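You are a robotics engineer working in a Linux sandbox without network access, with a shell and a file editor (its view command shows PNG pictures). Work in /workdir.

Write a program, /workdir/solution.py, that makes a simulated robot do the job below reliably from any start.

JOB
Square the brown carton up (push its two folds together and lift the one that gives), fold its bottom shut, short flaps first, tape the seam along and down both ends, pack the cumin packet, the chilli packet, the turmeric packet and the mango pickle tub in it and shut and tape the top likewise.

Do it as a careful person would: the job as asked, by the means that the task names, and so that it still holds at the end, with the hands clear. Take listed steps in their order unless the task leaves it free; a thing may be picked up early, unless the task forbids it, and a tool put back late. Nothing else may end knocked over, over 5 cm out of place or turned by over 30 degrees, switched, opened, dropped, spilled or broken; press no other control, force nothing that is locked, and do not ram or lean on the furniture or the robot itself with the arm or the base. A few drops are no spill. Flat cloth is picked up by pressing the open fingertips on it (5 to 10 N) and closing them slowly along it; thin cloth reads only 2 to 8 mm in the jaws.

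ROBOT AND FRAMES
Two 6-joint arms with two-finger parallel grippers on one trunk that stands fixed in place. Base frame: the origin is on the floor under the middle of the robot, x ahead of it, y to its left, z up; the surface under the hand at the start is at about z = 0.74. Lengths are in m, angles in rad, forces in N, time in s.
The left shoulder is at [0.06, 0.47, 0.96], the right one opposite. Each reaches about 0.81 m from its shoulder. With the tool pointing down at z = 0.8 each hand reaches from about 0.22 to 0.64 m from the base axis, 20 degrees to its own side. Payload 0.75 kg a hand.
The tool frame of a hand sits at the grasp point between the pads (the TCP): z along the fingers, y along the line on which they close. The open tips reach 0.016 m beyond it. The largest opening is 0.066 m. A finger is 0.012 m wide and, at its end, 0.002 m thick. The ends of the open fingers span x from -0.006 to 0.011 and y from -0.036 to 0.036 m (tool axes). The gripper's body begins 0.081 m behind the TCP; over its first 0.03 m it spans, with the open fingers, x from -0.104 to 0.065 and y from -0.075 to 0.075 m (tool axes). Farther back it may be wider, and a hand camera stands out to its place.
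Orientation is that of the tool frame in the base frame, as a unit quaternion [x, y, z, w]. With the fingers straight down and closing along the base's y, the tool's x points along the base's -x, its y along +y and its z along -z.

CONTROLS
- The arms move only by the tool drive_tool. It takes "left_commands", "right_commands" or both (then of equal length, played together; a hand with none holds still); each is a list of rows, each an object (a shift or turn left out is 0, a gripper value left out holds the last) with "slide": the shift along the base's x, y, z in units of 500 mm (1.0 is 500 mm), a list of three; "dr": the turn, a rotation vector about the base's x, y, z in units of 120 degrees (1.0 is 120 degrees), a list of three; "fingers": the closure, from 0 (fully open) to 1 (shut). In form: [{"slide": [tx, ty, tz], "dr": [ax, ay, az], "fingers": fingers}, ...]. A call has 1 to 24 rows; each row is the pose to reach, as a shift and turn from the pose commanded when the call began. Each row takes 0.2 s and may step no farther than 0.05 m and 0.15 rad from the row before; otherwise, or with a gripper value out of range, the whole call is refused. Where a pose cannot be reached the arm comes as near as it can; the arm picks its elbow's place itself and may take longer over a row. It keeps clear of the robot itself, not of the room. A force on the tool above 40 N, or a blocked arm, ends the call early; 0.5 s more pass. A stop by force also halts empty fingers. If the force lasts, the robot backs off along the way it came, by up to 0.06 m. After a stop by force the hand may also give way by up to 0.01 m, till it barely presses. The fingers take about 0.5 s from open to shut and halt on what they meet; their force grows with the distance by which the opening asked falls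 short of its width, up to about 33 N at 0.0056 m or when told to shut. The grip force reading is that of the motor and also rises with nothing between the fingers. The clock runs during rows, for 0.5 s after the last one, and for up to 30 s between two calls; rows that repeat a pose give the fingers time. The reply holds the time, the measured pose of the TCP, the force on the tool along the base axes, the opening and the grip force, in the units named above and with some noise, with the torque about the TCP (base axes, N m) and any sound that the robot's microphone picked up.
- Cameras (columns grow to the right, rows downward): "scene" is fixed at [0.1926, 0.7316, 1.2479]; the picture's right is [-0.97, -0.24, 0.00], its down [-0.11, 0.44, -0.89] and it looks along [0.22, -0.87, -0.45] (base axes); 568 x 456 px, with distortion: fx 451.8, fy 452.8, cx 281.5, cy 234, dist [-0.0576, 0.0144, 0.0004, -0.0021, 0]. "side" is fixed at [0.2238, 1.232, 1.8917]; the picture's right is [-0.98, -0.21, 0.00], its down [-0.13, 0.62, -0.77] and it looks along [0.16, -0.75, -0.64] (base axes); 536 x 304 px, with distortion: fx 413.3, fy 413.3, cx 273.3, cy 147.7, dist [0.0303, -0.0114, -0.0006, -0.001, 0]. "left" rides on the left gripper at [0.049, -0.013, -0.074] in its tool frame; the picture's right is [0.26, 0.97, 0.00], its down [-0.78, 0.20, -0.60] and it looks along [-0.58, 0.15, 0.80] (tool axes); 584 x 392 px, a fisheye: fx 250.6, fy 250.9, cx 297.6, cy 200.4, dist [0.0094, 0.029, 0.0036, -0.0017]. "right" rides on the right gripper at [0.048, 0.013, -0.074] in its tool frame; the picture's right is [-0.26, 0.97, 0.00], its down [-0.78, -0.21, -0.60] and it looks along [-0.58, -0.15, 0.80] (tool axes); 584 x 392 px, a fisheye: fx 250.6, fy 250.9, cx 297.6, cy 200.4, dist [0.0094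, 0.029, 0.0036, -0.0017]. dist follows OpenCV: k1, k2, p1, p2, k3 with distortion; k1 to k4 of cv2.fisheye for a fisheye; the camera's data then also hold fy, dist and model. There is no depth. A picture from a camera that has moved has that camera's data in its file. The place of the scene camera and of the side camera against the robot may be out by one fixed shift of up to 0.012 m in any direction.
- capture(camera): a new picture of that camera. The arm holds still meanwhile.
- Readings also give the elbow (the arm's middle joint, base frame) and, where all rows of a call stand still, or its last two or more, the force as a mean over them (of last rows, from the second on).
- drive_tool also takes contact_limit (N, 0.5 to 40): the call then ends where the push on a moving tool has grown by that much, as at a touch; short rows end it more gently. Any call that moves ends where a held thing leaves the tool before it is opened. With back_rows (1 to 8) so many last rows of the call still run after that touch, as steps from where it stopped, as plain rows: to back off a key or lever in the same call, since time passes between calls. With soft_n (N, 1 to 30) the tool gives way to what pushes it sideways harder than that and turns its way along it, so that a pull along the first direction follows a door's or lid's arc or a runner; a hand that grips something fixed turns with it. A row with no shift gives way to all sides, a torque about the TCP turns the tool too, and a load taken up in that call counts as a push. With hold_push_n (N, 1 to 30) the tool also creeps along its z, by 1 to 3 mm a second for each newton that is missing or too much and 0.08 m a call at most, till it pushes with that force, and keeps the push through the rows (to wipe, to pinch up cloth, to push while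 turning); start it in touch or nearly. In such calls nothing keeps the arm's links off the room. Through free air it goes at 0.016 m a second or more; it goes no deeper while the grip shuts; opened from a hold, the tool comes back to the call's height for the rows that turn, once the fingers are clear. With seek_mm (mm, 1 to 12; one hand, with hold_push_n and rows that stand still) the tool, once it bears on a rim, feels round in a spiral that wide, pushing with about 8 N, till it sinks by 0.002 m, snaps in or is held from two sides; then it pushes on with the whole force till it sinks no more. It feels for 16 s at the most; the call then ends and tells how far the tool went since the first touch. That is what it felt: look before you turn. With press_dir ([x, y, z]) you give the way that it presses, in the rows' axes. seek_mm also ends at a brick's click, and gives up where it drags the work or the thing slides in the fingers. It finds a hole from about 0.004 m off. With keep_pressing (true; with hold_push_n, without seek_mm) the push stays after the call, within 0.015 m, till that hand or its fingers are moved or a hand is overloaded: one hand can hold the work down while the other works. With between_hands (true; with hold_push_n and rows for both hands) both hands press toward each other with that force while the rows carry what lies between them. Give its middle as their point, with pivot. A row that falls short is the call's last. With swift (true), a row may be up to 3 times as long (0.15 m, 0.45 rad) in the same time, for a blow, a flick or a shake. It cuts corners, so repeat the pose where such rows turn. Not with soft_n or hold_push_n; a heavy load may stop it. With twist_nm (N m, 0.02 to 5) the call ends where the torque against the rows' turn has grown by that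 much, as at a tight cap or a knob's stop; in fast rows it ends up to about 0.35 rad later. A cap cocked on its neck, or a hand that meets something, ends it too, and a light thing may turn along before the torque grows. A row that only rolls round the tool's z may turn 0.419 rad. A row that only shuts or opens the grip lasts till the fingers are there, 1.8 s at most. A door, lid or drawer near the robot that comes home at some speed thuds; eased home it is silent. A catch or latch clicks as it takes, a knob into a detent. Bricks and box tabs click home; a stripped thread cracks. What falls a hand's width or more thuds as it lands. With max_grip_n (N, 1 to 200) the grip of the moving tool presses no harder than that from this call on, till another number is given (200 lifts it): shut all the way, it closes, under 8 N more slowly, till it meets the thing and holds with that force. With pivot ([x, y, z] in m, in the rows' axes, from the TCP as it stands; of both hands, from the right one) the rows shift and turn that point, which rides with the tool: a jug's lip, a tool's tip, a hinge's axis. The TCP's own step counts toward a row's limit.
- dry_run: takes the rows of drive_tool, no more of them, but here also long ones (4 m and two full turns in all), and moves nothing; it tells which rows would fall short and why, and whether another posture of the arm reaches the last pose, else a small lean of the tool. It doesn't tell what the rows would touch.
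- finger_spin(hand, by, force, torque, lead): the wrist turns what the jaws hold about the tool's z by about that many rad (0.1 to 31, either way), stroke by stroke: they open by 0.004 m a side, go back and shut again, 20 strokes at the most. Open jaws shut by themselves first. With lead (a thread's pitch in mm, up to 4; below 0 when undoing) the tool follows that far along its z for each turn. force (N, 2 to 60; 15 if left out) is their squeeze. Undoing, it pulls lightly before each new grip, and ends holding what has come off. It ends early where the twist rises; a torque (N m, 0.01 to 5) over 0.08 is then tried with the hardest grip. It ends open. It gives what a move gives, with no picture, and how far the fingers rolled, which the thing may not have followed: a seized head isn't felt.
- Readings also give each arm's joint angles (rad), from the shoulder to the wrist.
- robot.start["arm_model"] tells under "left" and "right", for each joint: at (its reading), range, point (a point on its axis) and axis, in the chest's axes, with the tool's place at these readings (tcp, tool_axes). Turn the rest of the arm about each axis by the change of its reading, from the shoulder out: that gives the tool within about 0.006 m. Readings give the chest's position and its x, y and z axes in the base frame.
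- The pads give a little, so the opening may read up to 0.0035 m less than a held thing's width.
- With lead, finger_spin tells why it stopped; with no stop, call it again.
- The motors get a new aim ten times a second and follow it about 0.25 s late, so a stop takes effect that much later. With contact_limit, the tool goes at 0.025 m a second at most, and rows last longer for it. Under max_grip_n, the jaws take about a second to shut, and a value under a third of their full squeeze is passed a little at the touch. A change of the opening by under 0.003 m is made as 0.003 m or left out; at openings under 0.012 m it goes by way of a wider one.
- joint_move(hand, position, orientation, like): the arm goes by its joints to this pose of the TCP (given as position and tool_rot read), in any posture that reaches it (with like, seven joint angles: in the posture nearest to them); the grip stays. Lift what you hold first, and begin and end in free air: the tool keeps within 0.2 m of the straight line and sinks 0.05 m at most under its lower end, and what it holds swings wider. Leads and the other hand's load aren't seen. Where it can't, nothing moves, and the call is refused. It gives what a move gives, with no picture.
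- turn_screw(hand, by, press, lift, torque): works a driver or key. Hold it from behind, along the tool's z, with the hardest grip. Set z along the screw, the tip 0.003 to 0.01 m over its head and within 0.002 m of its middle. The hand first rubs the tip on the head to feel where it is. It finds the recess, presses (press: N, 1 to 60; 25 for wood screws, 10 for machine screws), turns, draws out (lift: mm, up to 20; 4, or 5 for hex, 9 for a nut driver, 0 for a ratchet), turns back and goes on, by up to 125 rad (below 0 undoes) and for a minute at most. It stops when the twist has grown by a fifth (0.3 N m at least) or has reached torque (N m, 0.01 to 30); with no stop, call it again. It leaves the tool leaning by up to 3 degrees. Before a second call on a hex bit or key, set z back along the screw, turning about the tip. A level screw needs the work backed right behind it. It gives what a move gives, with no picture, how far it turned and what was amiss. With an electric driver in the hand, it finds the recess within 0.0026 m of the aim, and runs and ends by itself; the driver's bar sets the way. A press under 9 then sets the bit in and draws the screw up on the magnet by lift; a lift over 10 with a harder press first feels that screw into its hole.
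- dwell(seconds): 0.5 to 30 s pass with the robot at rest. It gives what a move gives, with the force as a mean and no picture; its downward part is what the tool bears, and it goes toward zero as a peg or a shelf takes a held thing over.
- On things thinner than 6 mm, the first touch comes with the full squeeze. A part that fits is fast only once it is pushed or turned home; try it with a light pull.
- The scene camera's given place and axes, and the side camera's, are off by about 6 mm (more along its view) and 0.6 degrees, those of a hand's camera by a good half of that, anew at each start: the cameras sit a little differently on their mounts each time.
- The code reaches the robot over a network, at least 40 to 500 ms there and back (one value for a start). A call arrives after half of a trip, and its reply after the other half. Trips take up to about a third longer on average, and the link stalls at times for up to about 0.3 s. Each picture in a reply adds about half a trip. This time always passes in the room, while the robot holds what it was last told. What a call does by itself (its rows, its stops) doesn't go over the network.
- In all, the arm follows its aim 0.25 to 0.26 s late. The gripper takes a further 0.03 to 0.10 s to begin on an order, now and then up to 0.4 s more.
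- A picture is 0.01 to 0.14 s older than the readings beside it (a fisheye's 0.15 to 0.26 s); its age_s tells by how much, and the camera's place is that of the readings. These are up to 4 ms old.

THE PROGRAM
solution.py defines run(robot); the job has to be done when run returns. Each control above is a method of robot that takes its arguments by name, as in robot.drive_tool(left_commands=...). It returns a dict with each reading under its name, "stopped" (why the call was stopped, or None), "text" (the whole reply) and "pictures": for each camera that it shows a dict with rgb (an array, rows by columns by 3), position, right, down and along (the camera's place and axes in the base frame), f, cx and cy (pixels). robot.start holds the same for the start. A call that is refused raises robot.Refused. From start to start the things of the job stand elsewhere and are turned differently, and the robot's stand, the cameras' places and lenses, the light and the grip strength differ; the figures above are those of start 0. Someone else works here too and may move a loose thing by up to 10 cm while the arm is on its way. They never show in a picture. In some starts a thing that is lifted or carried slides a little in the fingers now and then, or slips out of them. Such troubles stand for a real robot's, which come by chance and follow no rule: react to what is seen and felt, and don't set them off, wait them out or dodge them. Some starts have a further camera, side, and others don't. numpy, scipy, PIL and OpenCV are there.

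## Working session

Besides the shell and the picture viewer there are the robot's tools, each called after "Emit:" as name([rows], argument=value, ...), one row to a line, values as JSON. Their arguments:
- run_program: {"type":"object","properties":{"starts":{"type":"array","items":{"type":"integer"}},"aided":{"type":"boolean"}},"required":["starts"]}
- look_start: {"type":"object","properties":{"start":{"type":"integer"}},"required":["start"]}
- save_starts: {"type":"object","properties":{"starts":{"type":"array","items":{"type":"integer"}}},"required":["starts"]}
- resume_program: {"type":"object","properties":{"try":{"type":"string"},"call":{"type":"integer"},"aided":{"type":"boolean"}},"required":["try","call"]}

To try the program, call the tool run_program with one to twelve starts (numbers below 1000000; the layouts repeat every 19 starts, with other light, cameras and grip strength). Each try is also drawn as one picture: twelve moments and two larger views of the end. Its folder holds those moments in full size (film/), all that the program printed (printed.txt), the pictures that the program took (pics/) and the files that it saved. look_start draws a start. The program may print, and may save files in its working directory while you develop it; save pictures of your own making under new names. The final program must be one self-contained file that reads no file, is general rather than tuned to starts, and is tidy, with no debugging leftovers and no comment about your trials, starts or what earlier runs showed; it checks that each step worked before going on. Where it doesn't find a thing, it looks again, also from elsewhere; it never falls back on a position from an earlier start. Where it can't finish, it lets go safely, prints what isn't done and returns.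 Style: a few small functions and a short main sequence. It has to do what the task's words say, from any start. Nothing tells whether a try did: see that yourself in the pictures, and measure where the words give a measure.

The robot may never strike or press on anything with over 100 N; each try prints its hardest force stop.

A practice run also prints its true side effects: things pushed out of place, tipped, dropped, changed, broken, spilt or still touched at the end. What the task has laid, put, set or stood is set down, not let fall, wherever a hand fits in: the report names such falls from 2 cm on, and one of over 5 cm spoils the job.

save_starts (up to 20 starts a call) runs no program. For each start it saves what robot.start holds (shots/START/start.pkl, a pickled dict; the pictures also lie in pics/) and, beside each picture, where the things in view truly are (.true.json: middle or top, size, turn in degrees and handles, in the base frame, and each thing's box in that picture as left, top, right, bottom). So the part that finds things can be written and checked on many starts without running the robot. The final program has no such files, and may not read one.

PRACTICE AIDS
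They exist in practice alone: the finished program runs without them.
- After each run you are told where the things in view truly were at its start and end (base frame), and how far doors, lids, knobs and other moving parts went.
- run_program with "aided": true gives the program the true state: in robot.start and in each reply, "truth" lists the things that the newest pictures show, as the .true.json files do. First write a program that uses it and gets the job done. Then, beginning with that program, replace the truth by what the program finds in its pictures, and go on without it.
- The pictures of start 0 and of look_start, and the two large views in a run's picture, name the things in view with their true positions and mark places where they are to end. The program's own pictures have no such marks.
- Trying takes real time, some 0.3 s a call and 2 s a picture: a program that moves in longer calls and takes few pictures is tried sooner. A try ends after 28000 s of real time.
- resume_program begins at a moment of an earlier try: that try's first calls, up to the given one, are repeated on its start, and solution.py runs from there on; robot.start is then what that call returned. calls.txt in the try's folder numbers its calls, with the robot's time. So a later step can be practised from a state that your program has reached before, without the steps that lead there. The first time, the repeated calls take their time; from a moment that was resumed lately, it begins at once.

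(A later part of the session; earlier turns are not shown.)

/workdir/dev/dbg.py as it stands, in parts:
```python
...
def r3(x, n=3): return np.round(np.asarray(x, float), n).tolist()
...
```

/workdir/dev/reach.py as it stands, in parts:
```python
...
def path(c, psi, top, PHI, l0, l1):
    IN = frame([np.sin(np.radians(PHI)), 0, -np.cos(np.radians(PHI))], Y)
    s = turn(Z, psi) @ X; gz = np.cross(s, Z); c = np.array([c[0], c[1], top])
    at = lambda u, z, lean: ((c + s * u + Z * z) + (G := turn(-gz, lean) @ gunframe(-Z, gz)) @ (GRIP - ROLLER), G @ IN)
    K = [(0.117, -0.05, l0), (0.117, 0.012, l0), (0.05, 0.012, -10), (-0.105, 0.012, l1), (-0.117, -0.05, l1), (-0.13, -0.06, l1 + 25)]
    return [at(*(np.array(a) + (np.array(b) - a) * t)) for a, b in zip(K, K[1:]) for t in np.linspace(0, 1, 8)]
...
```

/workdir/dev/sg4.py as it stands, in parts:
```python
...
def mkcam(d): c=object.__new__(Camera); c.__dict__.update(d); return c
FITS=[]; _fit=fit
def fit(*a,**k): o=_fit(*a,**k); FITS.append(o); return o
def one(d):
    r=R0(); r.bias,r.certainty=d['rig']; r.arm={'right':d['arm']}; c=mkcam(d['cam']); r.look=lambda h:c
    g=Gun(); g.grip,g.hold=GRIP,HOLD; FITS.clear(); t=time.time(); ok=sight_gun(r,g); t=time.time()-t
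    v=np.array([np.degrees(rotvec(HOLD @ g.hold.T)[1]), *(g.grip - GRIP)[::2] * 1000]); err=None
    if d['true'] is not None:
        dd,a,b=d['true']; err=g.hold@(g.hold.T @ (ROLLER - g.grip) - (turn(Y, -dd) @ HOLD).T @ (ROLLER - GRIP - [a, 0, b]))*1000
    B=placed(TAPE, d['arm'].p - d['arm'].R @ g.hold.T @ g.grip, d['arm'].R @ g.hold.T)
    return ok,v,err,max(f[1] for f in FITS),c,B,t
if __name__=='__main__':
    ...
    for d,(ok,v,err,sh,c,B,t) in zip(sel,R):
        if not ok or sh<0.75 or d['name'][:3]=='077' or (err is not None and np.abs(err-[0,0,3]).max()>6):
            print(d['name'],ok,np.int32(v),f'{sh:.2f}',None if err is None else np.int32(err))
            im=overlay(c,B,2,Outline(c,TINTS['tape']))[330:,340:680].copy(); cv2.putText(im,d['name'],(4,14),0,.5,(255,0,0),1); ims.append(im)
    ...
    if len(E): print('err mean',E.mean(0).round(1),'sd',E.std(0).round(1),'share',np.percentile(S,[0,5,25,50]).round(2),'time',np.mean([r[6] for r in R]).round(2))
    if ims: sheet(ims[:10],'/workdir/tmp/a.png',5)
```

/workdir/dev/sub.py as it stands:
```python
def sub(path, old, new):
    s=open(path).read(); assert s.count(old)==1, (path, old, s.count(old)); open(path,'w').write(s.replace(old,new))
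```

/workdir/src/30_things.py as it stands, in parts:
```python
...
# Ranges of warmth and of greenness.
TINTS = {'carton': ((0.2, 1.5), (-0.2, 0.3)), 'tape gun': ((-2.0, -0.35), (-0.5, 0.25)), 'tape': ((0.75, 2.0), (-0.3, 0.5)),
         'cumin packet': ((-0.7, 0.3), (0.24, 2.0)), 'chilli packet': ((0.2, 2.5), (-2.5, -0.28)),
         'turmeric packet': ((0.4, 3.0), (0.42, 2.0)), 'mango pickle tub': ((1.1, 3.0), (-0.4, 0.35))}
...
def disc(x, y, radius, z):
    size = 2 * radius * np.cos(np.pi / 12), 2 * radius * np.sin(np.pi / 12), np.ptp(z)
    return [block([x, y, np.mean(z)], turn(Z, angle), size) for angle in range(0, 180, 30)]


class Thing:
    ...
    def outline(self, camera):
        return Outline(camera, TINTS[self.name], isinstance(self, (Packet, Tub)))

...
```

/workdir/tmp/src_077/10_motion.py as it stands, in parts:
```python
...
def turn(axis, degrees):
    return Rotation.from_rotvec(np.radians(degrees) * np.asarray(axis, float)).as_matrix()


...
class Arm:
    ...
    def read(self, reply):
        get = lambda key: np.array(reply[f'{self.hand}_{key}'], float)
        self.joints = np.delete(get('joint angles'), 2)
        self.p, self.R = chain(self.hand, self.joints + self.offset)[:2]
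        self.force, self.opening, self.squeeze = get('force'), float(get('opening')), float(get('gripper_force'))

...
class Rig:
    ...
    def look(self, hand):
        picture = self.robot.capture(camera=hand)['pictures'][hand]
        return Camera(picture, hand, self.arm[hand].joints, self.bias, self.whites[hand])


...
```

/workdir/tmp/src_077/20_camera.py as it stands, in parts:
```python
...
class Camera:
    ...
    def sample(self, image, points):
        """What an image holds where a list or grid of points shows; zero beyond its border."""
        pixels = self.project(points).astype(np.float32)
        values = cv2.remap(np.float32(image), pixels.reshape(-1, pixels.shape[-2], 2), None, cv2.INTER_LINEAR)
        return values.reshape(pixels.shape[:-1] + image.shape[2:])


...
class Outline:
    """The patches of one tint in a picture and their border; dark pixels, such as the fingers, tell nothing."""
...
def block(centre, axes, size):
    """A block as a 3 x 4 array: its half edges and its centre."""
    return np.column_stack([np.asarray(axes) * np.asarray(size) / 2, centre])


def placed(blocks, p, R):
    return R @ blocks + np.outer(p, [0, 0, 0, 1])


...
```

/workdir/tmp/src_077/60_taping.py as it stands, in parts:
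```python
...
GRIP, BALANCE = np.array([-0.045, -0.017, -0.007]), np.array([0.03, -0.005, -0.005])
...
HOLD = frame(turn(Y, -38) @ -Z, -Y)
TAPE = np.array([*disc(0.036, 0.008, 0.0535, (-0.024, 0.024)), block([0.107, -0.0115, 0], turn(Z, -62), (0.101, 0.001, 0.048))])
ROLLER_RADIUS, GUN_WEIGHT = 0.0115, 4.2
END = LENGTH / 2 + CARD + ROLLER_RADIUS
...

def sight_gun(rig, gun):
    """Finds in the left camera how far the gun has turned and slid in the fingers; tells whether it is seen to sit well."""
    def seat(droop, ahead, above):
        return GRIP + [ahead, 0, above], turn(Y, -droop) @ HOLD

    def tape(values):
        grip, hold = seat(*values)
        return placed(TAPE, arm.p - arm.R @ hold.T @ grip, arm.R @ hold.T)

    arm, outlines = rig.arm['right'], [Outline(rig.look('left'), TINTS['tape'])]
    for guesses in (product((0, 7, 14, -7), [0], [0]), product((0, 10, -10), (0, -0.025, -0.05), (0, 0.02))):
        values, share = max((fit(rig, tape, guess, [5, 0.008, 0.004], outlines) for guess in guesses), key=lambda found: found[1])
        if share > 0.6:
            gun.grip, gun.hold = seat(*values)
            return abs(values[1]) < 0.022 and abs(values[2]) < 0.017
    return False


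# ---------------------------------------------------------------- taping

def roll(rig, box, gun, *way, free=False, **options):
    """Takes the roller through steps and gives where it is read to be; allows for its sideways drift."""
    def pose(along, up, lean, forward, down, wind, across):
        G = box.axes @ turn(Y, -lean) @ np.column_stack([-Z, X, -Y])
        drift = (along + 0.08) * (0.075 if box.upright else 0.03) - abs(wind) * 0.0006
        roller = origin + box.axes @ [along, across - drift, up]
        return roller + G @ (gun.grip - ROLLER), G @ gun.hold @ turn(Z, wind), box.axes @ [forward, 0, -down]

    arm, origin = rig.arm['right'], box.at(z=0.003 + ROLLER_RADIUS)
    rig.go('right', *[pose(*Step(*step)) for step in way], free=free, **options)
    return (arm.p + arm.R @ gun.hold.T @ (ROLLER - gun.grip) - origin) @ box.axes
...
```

View /workdir/tmp/a.png

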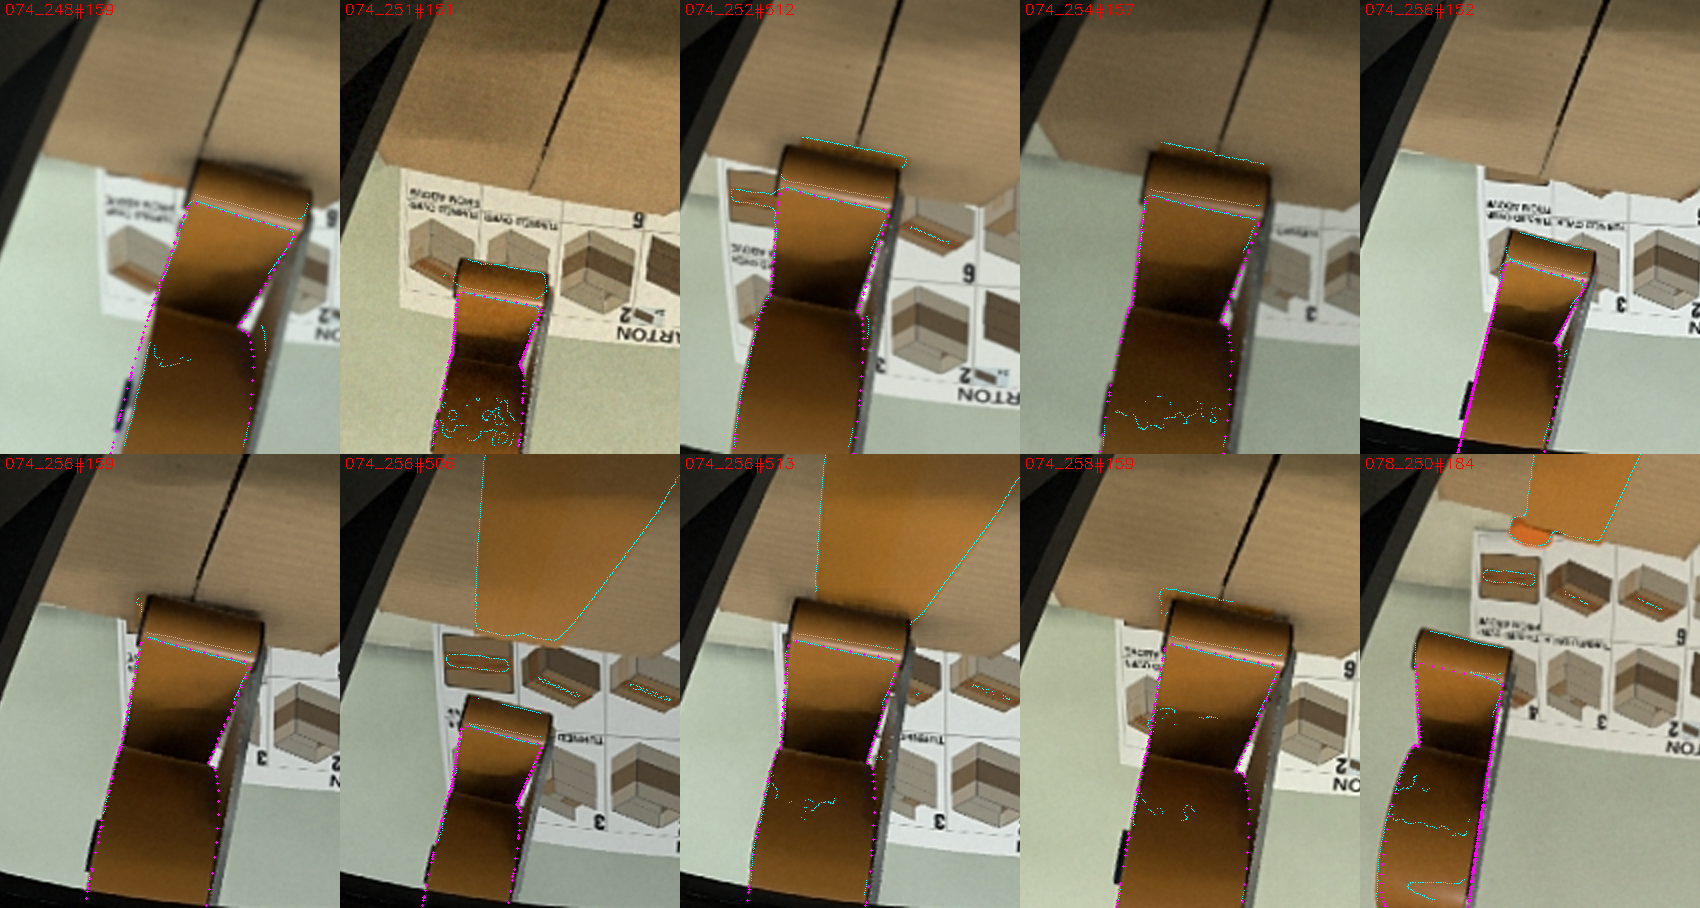

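```bash
cd /workdir; python3 - <<'E'
exec(open('/workdir/dev/sub.py').read())
s=open('src/60_taping.py').read()
a=s.index('def sight_gun'); b=s.index('# ---------------------------------------------------------------- taping')
s=s[:a]+'''def sight_gun(rig, gun):
    """Finds in the left camera how far the gun has turned and slid in the fingers; tells whether it is seen to sit well."""
    def seat(droop, ahead, above):
        return GRIP + [ahead, 0, above], turn(Y, -droop) @ HOLD

    def pose(values):
        grip, hold = seat(*values)
        return arm.p - arm.R @ hold.T @ grip, arm.R @ hold.T

    def match(values):
        p, G = pose(values)
        on, beside, handle = (camera.sample(image, p + points @ G.T).mean() for image, points in probes)
        return on - beside / 2 + handle / 4 - abs(values[0]) / 200 - abs(values[1]) - 4 * abs(values[2])

    arm, camera = rig.arm['right'], rig.look('left')
    tape = Outline(camera, TINTS['tape'])
    shows = np.where(Outline(camera, TINTS['carton']).vote > tape.vote, 0, tape.vote)
    probes = [(image, np.array([(*spot, z) for spot in spots for z in sides])) for image, spots, sides in (
        (shows, TAPE_FRONT, (-0.017, 0, 0.017)), (tape.vote, TAPE_FRONT, (-0.035, 0.035)),
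        (gun.outline(camera).vote, [(x, -0.028) for x in (-0.03, -0.045, -0.06)], (-0.008, 0.008)))]
    rough = max(product(range(-30, 31, 3), np.arange(-0.1, 0.015, 0.01), (-0.01, 0, 0.01)), key=match)
    values = fit(rig, lambda values: placed(TAPE, *pose(values)), rough, [5, 0.008, 0.004], [tape])[0]
    DBG.append((rough, match(rough), match(values)))
    if match(values) > 0.3:
        gun.grip, gun.hold = seat(*values)
        return abs(values[1]) < 0.025 and abs(values[2]) < 0.017
    return False


'''+s[b:]
s=s.replace('ROLLER_RADIUS, GUN_WEIGHT =','''TAPE_FRONT = ((-0.005, -0.026), (0.015, -0.041), (0.036, -0.045), (0.06, -0.04), (0.08, -0.022), (0.1, 0), (0.115, -0.026),
              (0.13, -0.052), (0.143, -0.062))
ROLLER_RADIUS, GUN_WEIGHT =''')
open('src/60_taping.py','w').write(s)
s=open('dev/sg4.py').read()
s=s.replace("FITS=[];","DBG=[]; FITS=[];").replace("return ok,v,err,max(f[1] for f in FITS),c,B,t","d['dbg']=DBG[-1]; return ok,v,err,DBG[-1][2],c,B,t").replace("sh<0.75","sh<0.9").replace("[0,0,3]).max()>6","[0,0,1.5]).max()>7").replace("np.int32(err))","np.int32(err),r3(d['dbg'][0]),r3(d['dbg'][1],2))").replace("ims[:10]","ims[-10:]")
open('dev/sg4.py','w').write(s)
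E
time python3 dev/sg4.py
```

```text
074_247#160 False [  2 -25  -6] 1.08 [21  0  4] [3.0, -0.04, -0.01] 1.18
074_248#151 True [ 0 -2 -7] 1.05 [-2  0  8] [0.0, -0.0, -0.01] 1.08
074_248#159 False [  4 -48   4] 1.11 [38  0 -2] [6.0, -0.05, 0.0] 1.09
074_248#213 False [  5 -36   0] 1.22 [29  0  0] [6.0, -0.04, 0.0] 1.35
074_248#517 False [  3 -30  -1] 1.14 [24  0 -3] [3.0, -0.03, 0.0] 1.16
074_248#582 False [  4 -47   2] 1.18 [35  0 -3] [0.0, -0.05, 0.01] 1.18
074_248#622 False [  1 -25  -6] 1.13 [18  0  5] [3.0, -0.04, -0.01] 1.18
074_248#629 False [  4 -61   7] 1.03 [49  0  0] [3.0, -0.06, 0.01] 1.09
074_249#160 False [  0 -48   0] 1.15 [42  0  0] [0.0, -0.05, 0.0] 1.15
074_249#428 True [ -1 -18   0] 1.05 [19  0  3] [0.0, -0.03, 0.0] 1.14
074_249#435 True [  4 -24  -6] 1.02 [23  0 -6] [3.0, -0.02, -0.01] 1.14
074_250#171 True [  2 -23  -5] 1.15 [23  0 -1] [0.0, -0.02, 0.0] 1.22
074_251#151 True [0 8 0] 0.87 [ 0  0 -3] [0.0, 0.01, 0.0] 0.81
074_251#158 False [ -1 -29   8] 0.89 [37  0  0] [0.0, -0.03, 0.01] 1.06
074_251#425 True [1 4 0] 0.74 [0 0 0] [0.0, -0.0, 0.0] 0.88
074_251#432 False [  0 -33   7] 0.72 [37  0  0] [0.0, -0.03, 0.01] 0.91
074_251#472 True [-2  7  8] 0.78 [ 0  0 -1] [-3.0, -0.0, 0.01] 0.81
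074_251#479 True [  2 -23  -1] 0.87 [29  0 -6] [0.0, -0.03, 0.0] 1.04
074_252#171 True [  1 -10  -1] 1.10 [ 9  0 -1] [0.0, -0.02, 0.0] 1.23
074_252#465 False [  0 -28  -1] 1.03 [31  0  2] [0.0, -0.03, 0.0] 1.14
074_252#505 True [  1 -14  -1] 1.12 [17  0  0] [0.0, -0.03, 0.0] 1.17
074_252#512 True [  4 -21  -3] 1.13 [23  0 -6] [3.0, -0.02, 0.0] 1.24
074_253#158 True [ -1 -24   0] 1.15 [20  0  4] [-3.0, -0.02, 0.0] 1.19
074_253#455 False [  1 -28  -5] 0.98 [23  0 -2] [0.0, -0.04, 0.0] 1.16
074_254#157 False [ -1 -27   3] 0.92 [22  0 -2] [0.0, -0.04, 0.0] 0.98
074_254#467 True [ -1 -16   3] 1.04 [16  0  2] [0.0, -0.03, 0.0] 1.1
074_254#474 False [  6 -40  -7] 0.98 [ 40   0 -10] [6.0, -0.04, -0.01] 1.14
074_255#154 True [ 0 -4  0] 0.83 [ 0  0 -2] [0.0, -0.01, 0.0] 0.98
074_255#161 False [ -4 -29   8] 0.58 [24  0  0] [-3.0, -0.04, 0.01] 0.92
074_255#435 True [  3 -20  -3] 1.02 [23  0 -6] [0.0, -0.02, 0.0] 0.94
074_256#459 True [  0 -19   0] 1.13 [18  0  0] [0.0, -0.03, 0.0] 1.24
074_256#466 False [  0 -43   2] 1.07 [38  0  0] [0.0, -0.05, 0.0] 1.18
074_256#513 False [  3 -39   9] 1.14 [34  0 -9] [3.0, -0.04, 0.01] 1.19
074_257#164 True [  3 -22  -3] 1.11 [23  0 -1] [6.0, -0.02, -0.01] 1.2
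074_257#455 True [  3 -20  -2] 1.17 [23  0 -2] [3.0, -0.02, 0.0] 1.2
074_258#152 True [  5 -12  -5] 0.69 [19  0  1] [6.0, -0.01, -0.01] 0.84
074_258#159 True [  3 -21   6] 0.88 [24  0 -4] [3.0, -0.03, 0.01] 1.08
074_258#438 True [  0 -17   0] 0.74 [19  0  3] [-3.0, -0.03, 0.0] 0.83
074_258#445 True [  4 -20  -3] 1.07 [23  0 -7] [3.0, -0.02, 0.0] 1.07
078_250#162 True [ 3 -5 -5] 0.87 [0 0 3] [3.0, -0.0, 0.0] 1.01
078_250#169 False [  6 -29 -11] 1.03 [22  0 -1] [6.0, -0.03, -0.01] 1.07
078_259#161 True [  1 -21   1] 1.03 [22  0  3] [0.0, -0.02, 0.0] 1.17
078_262#155 True [0 0 0] 0.90 [0 0 4] [0.0, -0.0, 0.0] 0.94
078_262#162 False [  6 -41  -2] 0.95 [35  0  3] [6.0, -0.05, 0.0] 1.1
078_262#214 False [  4 -50  -3] 1.16 [43  0  2] [3.0, -0.05, 0.0] 1.14
078_262#265 False [ -6 -43   1] 1.10 [39  0  7] [-6.0, -0.05, 0.0] 1.11
078_262#308 False [  1 -56  -1] 0.92 [52  0  1] [0.0, -0.06, 0.0] 0.96
078_264#162 False [  6 -31   0] 0.96 [25  0 -2] [6.0, -0.03, 0.0] 1.0
078_270#157 False [  2 -29   5] 0.89 [24  0  0] [3.0, -0.04, 0.01] 1.02
077_266#188 True [ 0  0 -9] 0.90 None [-3.0, -0.0, -0.01] 0.99
077_266#194 True [  1 -14 -15] 0.96 None [0.0, -0.0, -0.01] 1.24
077_264#519 False [ -9 -26  10] 1.00 None [-9.0, -0.04, 0.01] 1.15
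077_264#524 True [  1 -15   0] 1.34 None [0.0, -0.02, 0.0] 1.41
077_264#557 True [-3  1  6] 0.83 None [-6.0, -0.0, 0.01] 0.86
077_270#185 False [  13 -106   -9] 0.85 None [12.0, -0.1, -0.01] 0.86
077_270#191 False [ 15 -93 -10] 1.09 None [15.0, -0.09, -0.01] 1.1
err mean [14.2  0.   1.1] sd [15.5  0.   4.2] share [0.58 0.76 0.96 1.04] time 0.62
real	0m58.971s
user	0m57.398s
sys	0m1.782s
```

View /workdir/tmp/a.png

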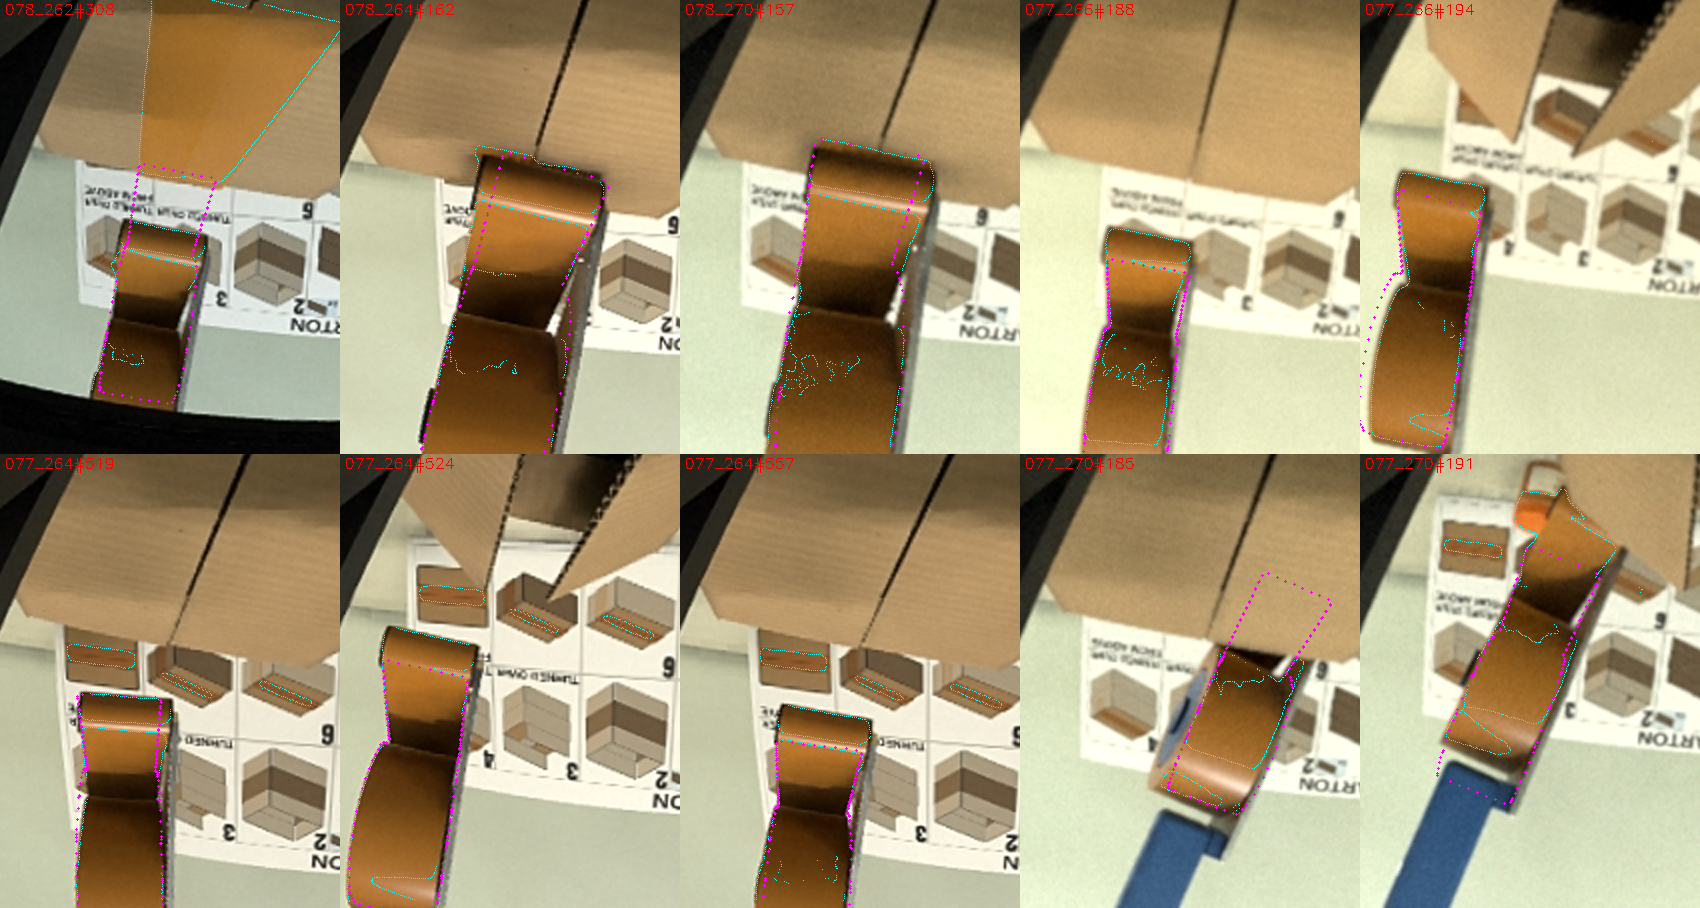

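```bash
cd /workdir; python3 - <<'E'
exec(open('/workdir/dev/sub.py').read())
s=open('src/60_taping.py').read()
a=s.index('def sight_gun'); b=s.index('# ---------------------------------------------------------------- taping')
s=s[:a]+'''def sight_gun(rig, gun):
    """Finds in the left camera how far the gun has turned and slid in the fingers; tells whether it is seen to sit well."""
    def seat(droop, ahead, above):
        return GRIP + [ahead, 0, above], turn(Y, -droop) @ HOLD

    def pose(values):
        grip, hold = seat(*values)
        return arm.p - arm.R @ hold.T @ grip, arm.R @ hold.T

    def share(patch, points, values):
        p, G = pose(values)
        return camera.sample(patch, p + points @ G.T).mean()

    def doubt(values):
        wrong = share(neither, ON_TAPE, values) + share(tape.vote > 0, BESIDE_TAPE, values) / 2
        wrong += share(tape.vote > 0, ON_HANDLE, values) / 2 + share(blue, ON_TAPE, values) - share(blue, ON_HANDLE, values) / 2
        return wrong + np.abs(values) @ [0.004, 2, 4]

    arm, camera = rig.arm['right'], rig.look('left')
    tape, blue = Outline(camera, TINTS['tape']), np.float32(gun.outline(camera).vote > 0)
    neither = np.float32(np.maximum(tape.vote, Outline(camera, TINTS['carton']).vote) < 0)
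    rough = min(product(range(-30, 31, 3), np.arange(-0.11, 0.005, 0.01), (-0.01, 0, 0.01)), key=doubt)
    values = fit(rig, lambda values: placed(TAPE, *pose(values)), rough, [5, 0.008, 0.004], [tape])[0]
    DBG.append((rough, doubt(rough), share(tape.vote > 0, ON_TAPE, values)))
    if share(tape.vote > 0, ON_TAPE, values) > 0.25:
        gun.grip, gun.hold = seat(*values)
        return abs(values[1]) < 0.025 and abs(values[2]) < 0.017
    return False


'''+s[b:]
a=s.index('TAPE_FRONT ='); b=s.index('ROLLER_RADIUS, GUN_WEIGHT =')
s=s[:a]+'''TAPE_FRONT = ((-0.005, -0.026), (0.015, -0.041), (0.036, -0.045), (0.06, -0.04), (0.08, -0.022), (0.1, 0), (0.115, -0.026),
              (0.13, -0.052), (0.143, -0.062))
ON_TAPE = np.array([(*spot, z) for spot in TAPE_FRONT for z in (-0.017, 0, 0.017)])
BESIDE_TAPE = np.array([(*spot, z) for spot in TAPE_FRONT for z in (-0.035, 0.035)])
ON_HANDLE = np.array(list(product((-0.03, -0.045, -0.06), [-0.028], (-0.008, 0.008))))
'''+s[b:]
open('src/60_taping.py','w').write(s)
E
sed -i 's/sh<0.9/sh<0.5/' dev/sg4.py; time python3 dev/sg4.py
```

```text
074_248#151 True [ 0 -3 -3] 0.64 [-1  0  8] [-3.0, -0.0, 0.0] 0.01
074_251#432 True [ 0 -3  9] 0.63 [ 7  0 -1] [0.0, -0.01, 0.01] 0.1
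074_251#479 True [ 0 -2  1] 0.59 [ 8  0 -2] [3.0, -0.01, 0.0] 0.17
074_258#159 True [4 3 4] 0.74 [ 0  0 -5] [3.0, -0.0, 0.01] 0.05
078_250#184 True [  0 -23  -1] 0.74 [16  0  8] [0.0, -0.01, 0.0] 0.08
077_266#188 True [ 0  0 -9] 0.63 None [-3.0, -0.0, -0.01] 0.09
077_266#194 True [ -2 -16  -1] 0.72 None [-3.0, -0.0, 0.0] 0.01
077_264#519 True [-6 -6  4] 0.78 None [-3.0, -0.0, 0.0] 0.01
077_264#524 True [  2 -11  -1] 0.85 None [3.0, -0.0, 0.0] 0.01
077_264#557 True [-1  1  0] 0.57 None [0.0, -0.0, 0.0] 0.11
077_270#185 False [  13 -106   -9] 0.39 None [12.0, -0.1, -0.01] -0.18
077_270#191 False [  13 -119   -1] 0.74 None [12.0, -0.11, 0.0] -0.18
err mean [-0.   0.   1.4] sd [2.6 0.  3.5] share [0.39 0.57 0.65 0.73] time 0.64
real	1m0.138s
user	0m58.785s
sys	0m1.536s
```

View /workdir/tmp/a.png

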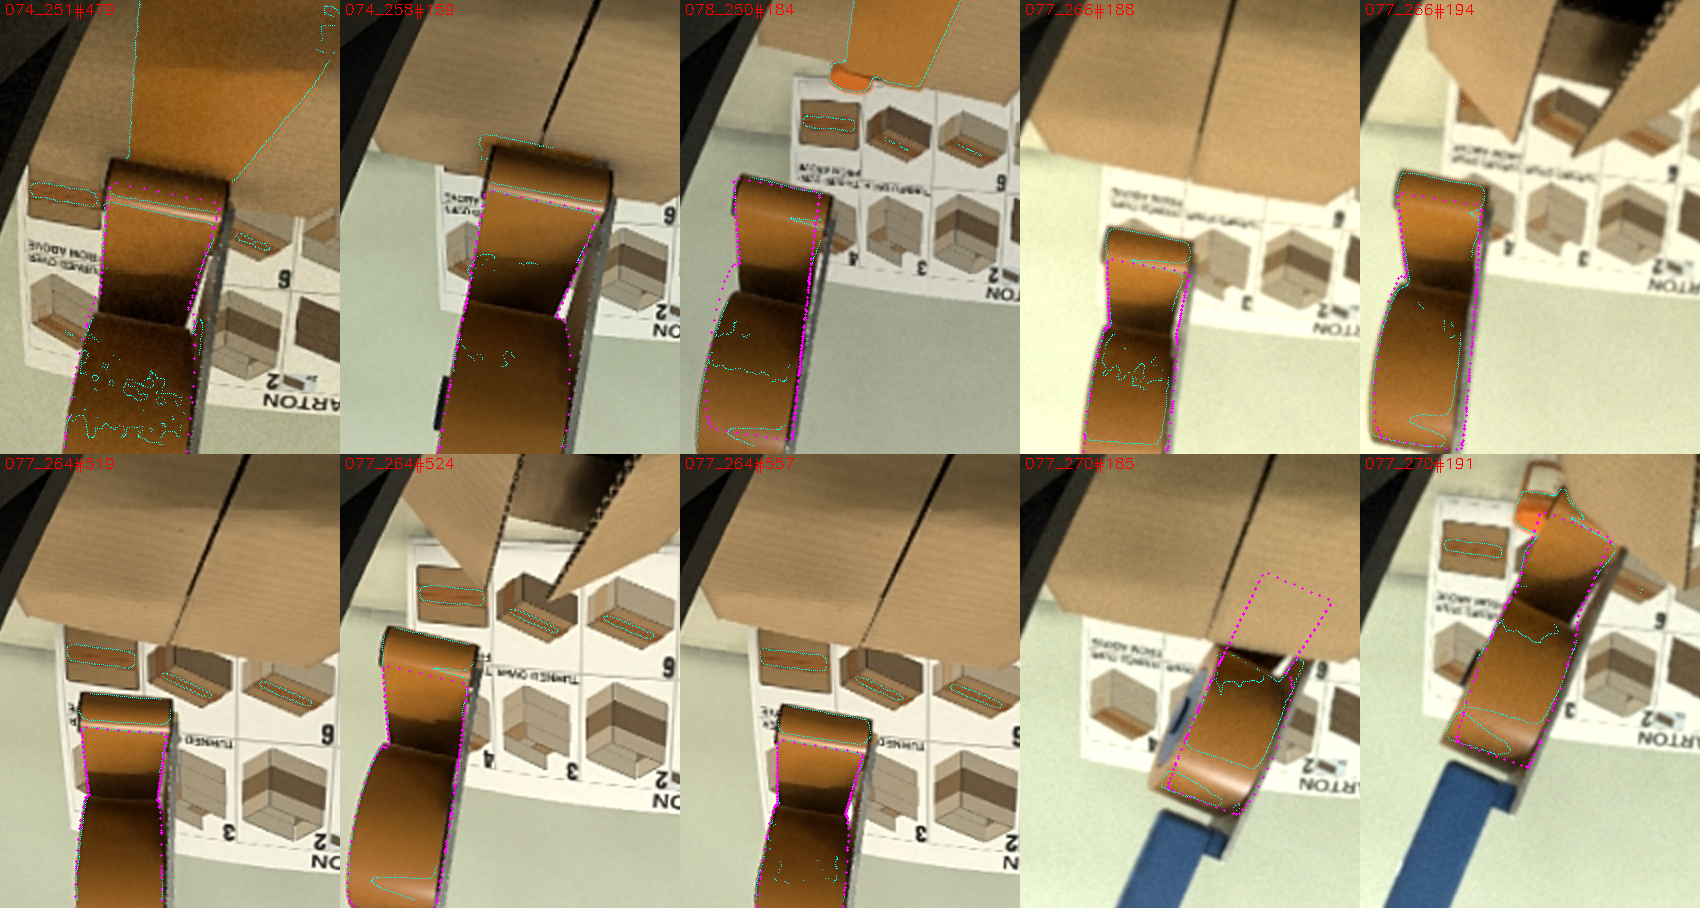

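```bash
cd /workdir; python3 - <<'E'
exec(open('/workdir/dev/sub.py').read())
sub('src/60_taping.py','''TAPE = np.array([*disc(0.036, 0.008, 0.0535, (-0.024, 0.024)), block([0.107, -0.0115, 0], turn(Z, -62), (0.101, 0.001, 0.048))])
''','''TAPE = np.array([*disc(0.036, 0.008, 0.0535, (-0.024, 0.024)), block([0.107, -0.0115, 0], turn(Z, -62), (0.101, 0.001, 0.048)),
                 block([0.1445, -0.058, 0], turn(Z, 25), (0.017, 0.001, 0.049))])
''')
sub('src/60_taping.py','[0.004, 2, 4]','[0.004, 4, 4]')
E
time python3 dev/sg4.py
```

```text
074_248#151 True [ 0  0 -1] 0.70 [-4  0  9] [-3.0, -0.0, 0.0] 0.01
074_248#199 True [ 1  3 -2] 0.77 [-4  0  8] [0.0, -0.0, 0.0] 0.0
074_251#425 True [1 7 0] 0.48 [-2  0  0] [3.0, -0.0, 0.0] 0.09
074_251#432 True [0 0 9] 0.50 [ 3  0 -1] [0.0, -0.01, 0.01] 0.12
074_258#159 True [4 3 4] 0.74 [ 0  0 -5] [3.0, -0.0, 0.01] 0.05
077_266#188 True [-1  0 -9] 0.64 None [-3.0, -0.0, -0.01] 0.09
077_266#194 True [ -1 -10  -3] 0.78 None [-3.0, -0.0, 0.0] 0.01
077_264#519 True [-6 -5  4] 0.78 None [-3.0, -0.0, 0.0] 0.01
077_264#524 True [  1 -12  -1] 0.86 None [3.0, -0.0, 0.0] 0.01
077_264#557 True [-1  2  0] 0.56 None [0.0, -0.0, 0.0] 0.11
077_270#185 False [  13 -106   -9] 0.39 None [12.0, -0.1, -0.01] 0.02
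077_270#191 False [  13 -119   -1] 0.73 None [12.0, -0.11, 0.0] 0.04
err mean [-1.6  0.   1.4] sd [1.8 0.  3.4] share [0.39 0.56 0.67 0.73] time 0.66
real	1m1.:00s
user	1m0.872s
sys	0m1.332s
```

View /workdir/tmp/a.png

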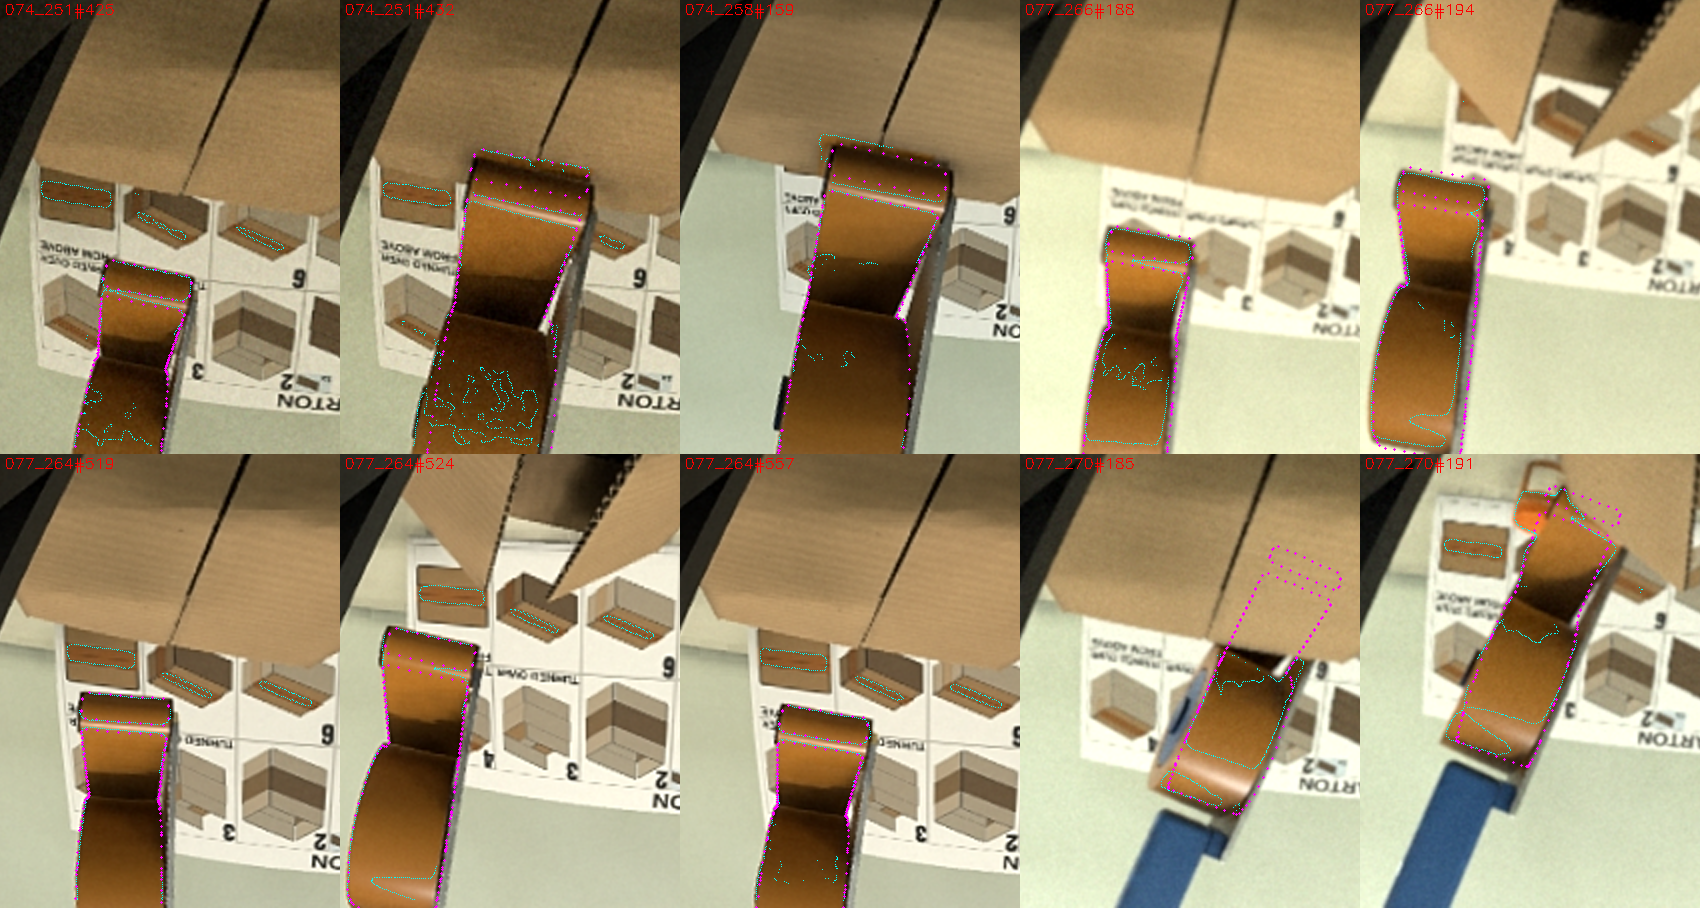

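```bash
cd /workdir; grep -n "TINTS\['tape'\]" src/*.py; python3 - <<'E'
exec(open('/workdir/dev/sub.py').read())
sub('src/60_taping.py','block([0.1445, -0.058, 0], turn(Z, 25), (0.017, 0.001, 0.049))','block([0.143, -0.058, 0], turn(Z, 25), (0.015, 0.001, 0.049))')
sub('src/30_things.py',"'tape': ((0.75, 2.0), (-0.3, 0.5))","'tape': ((0.75, 3.0), (-0.3, 0.8))")
E
python3 dev/sg4.py
```

```text
src/60_taping.py:77:    tape, blue = Outline(camera, TINTS['tape']), np.float32(gun.outline(camera).vote > 0)
074_248#151 True [ 0 -1 -3] 0.78 [-2  0  8] [-3.0, -0.0, 0.0] 0.01
074_248#199 True [ 1  2 -3] 0.78 [-2  0  8] [0.0, -0.0, 0.0] 0.0
077_266#188 True [-2  0 -5] 0.77 None [-6.0, -0.0, 0.0] 0.02
077_266#194 True [-1 -9 -3] 0.81 None [-3.0, -0.0, 0.0] 0.01
077_264#519 True [-6 -6  4] 0.78 None [-3.0, -0.0, 0.0] 0.01
077_264#524 True [  1 -14   0] 0.92 None [3.0, -0.0, 0.0] 0.01
077_264#557 True [-1  1  0] 0.70 None [0.0, -0.0, 0.0] 0.0
077_270#185 False [  13 -106  -10] 0.39 None [12.0, -0.1, -0.01] 0.02
077_270#191 False [  13 -119   -1] 0.82 None [12.0, -0.11, 0.0] 0.04
err mean [-1.1  0.   1.4] sd [1.3 0.  3.4] share [0.39 0.67 0.77 0.78] time 0.56
```

```bash
cd /workdir; python3 - <<'E'
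import glob,pickle,os
for f in sorted(glob.glob('runs/0[67]*/log.pkl')):
    if os.path.getsize(f)<1e6: continue
    r=f.split('/')[1]
    if int(r[:3])<60: continue
    if 'mango' not in open(f.replace('log.pkl','note.txt')).read(): continue
    L=pickle.load(open(f,'rb')); first=None
    for e in L:
        t=e.get('TRUTH',{}).get('mango pickle tub')
        if t and t['n']==e['n'] and (t.get('tilt') or 0)>40: first=first or (e['n'],t['centre'],t.get('tilt')); last=(e['n'],t['centre'],t.get('tilt'))
    if first: print(r,first,last)
    else: print(r,end=' ok; ')
E
```

```text
060_start0 ok; 060_start16 ok; 060_start6 ok; 060_start8 ok; 061_start106 ok; 061_start107 ok; 061_start109 ok; 061_start110 ok; 061_start112 ok; 061_start115 ok; 061_start13 ok; 062_start209 ok; 062_start211 ok; 062_start212 ok; 062_start214 ok; 062_start216 ok; 062_start217 ok; 062_start218 ok; 062_start219 ok; 062_start222 ok; 062_start226 ok; 064_start212 ok; 065_start229 ok; 065_start232 (443, [0.266, -0.006, 0.805], 41) (443, [0.266, -0.006, 0.805], 41)
065_start233 ok; 065_start234 ok; 065_start235 ok; 065_start237 ok; 065_start239 ok; 065_start240 ok; 065_start242 ok; 065_start243 ok; 066_start230 ok; 066_start231 ok; 066_start232 ok; 066_start234 ok; 066_start236 ok; 066_start238 ok; 066_start240 ok; 066_start244 ok; 066_start245 ok; 066_start246 ok; 074_start247 ok; 074_start248 ok; 074_start249 ok; 074_start250 ok; 074_start251 ok; 074_start252 ok; 074_start253 ok; 074_start254 ok; 074_start255 ok; 074_start256 ok; 074_start257 ok; 074_start258 ok; 
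```

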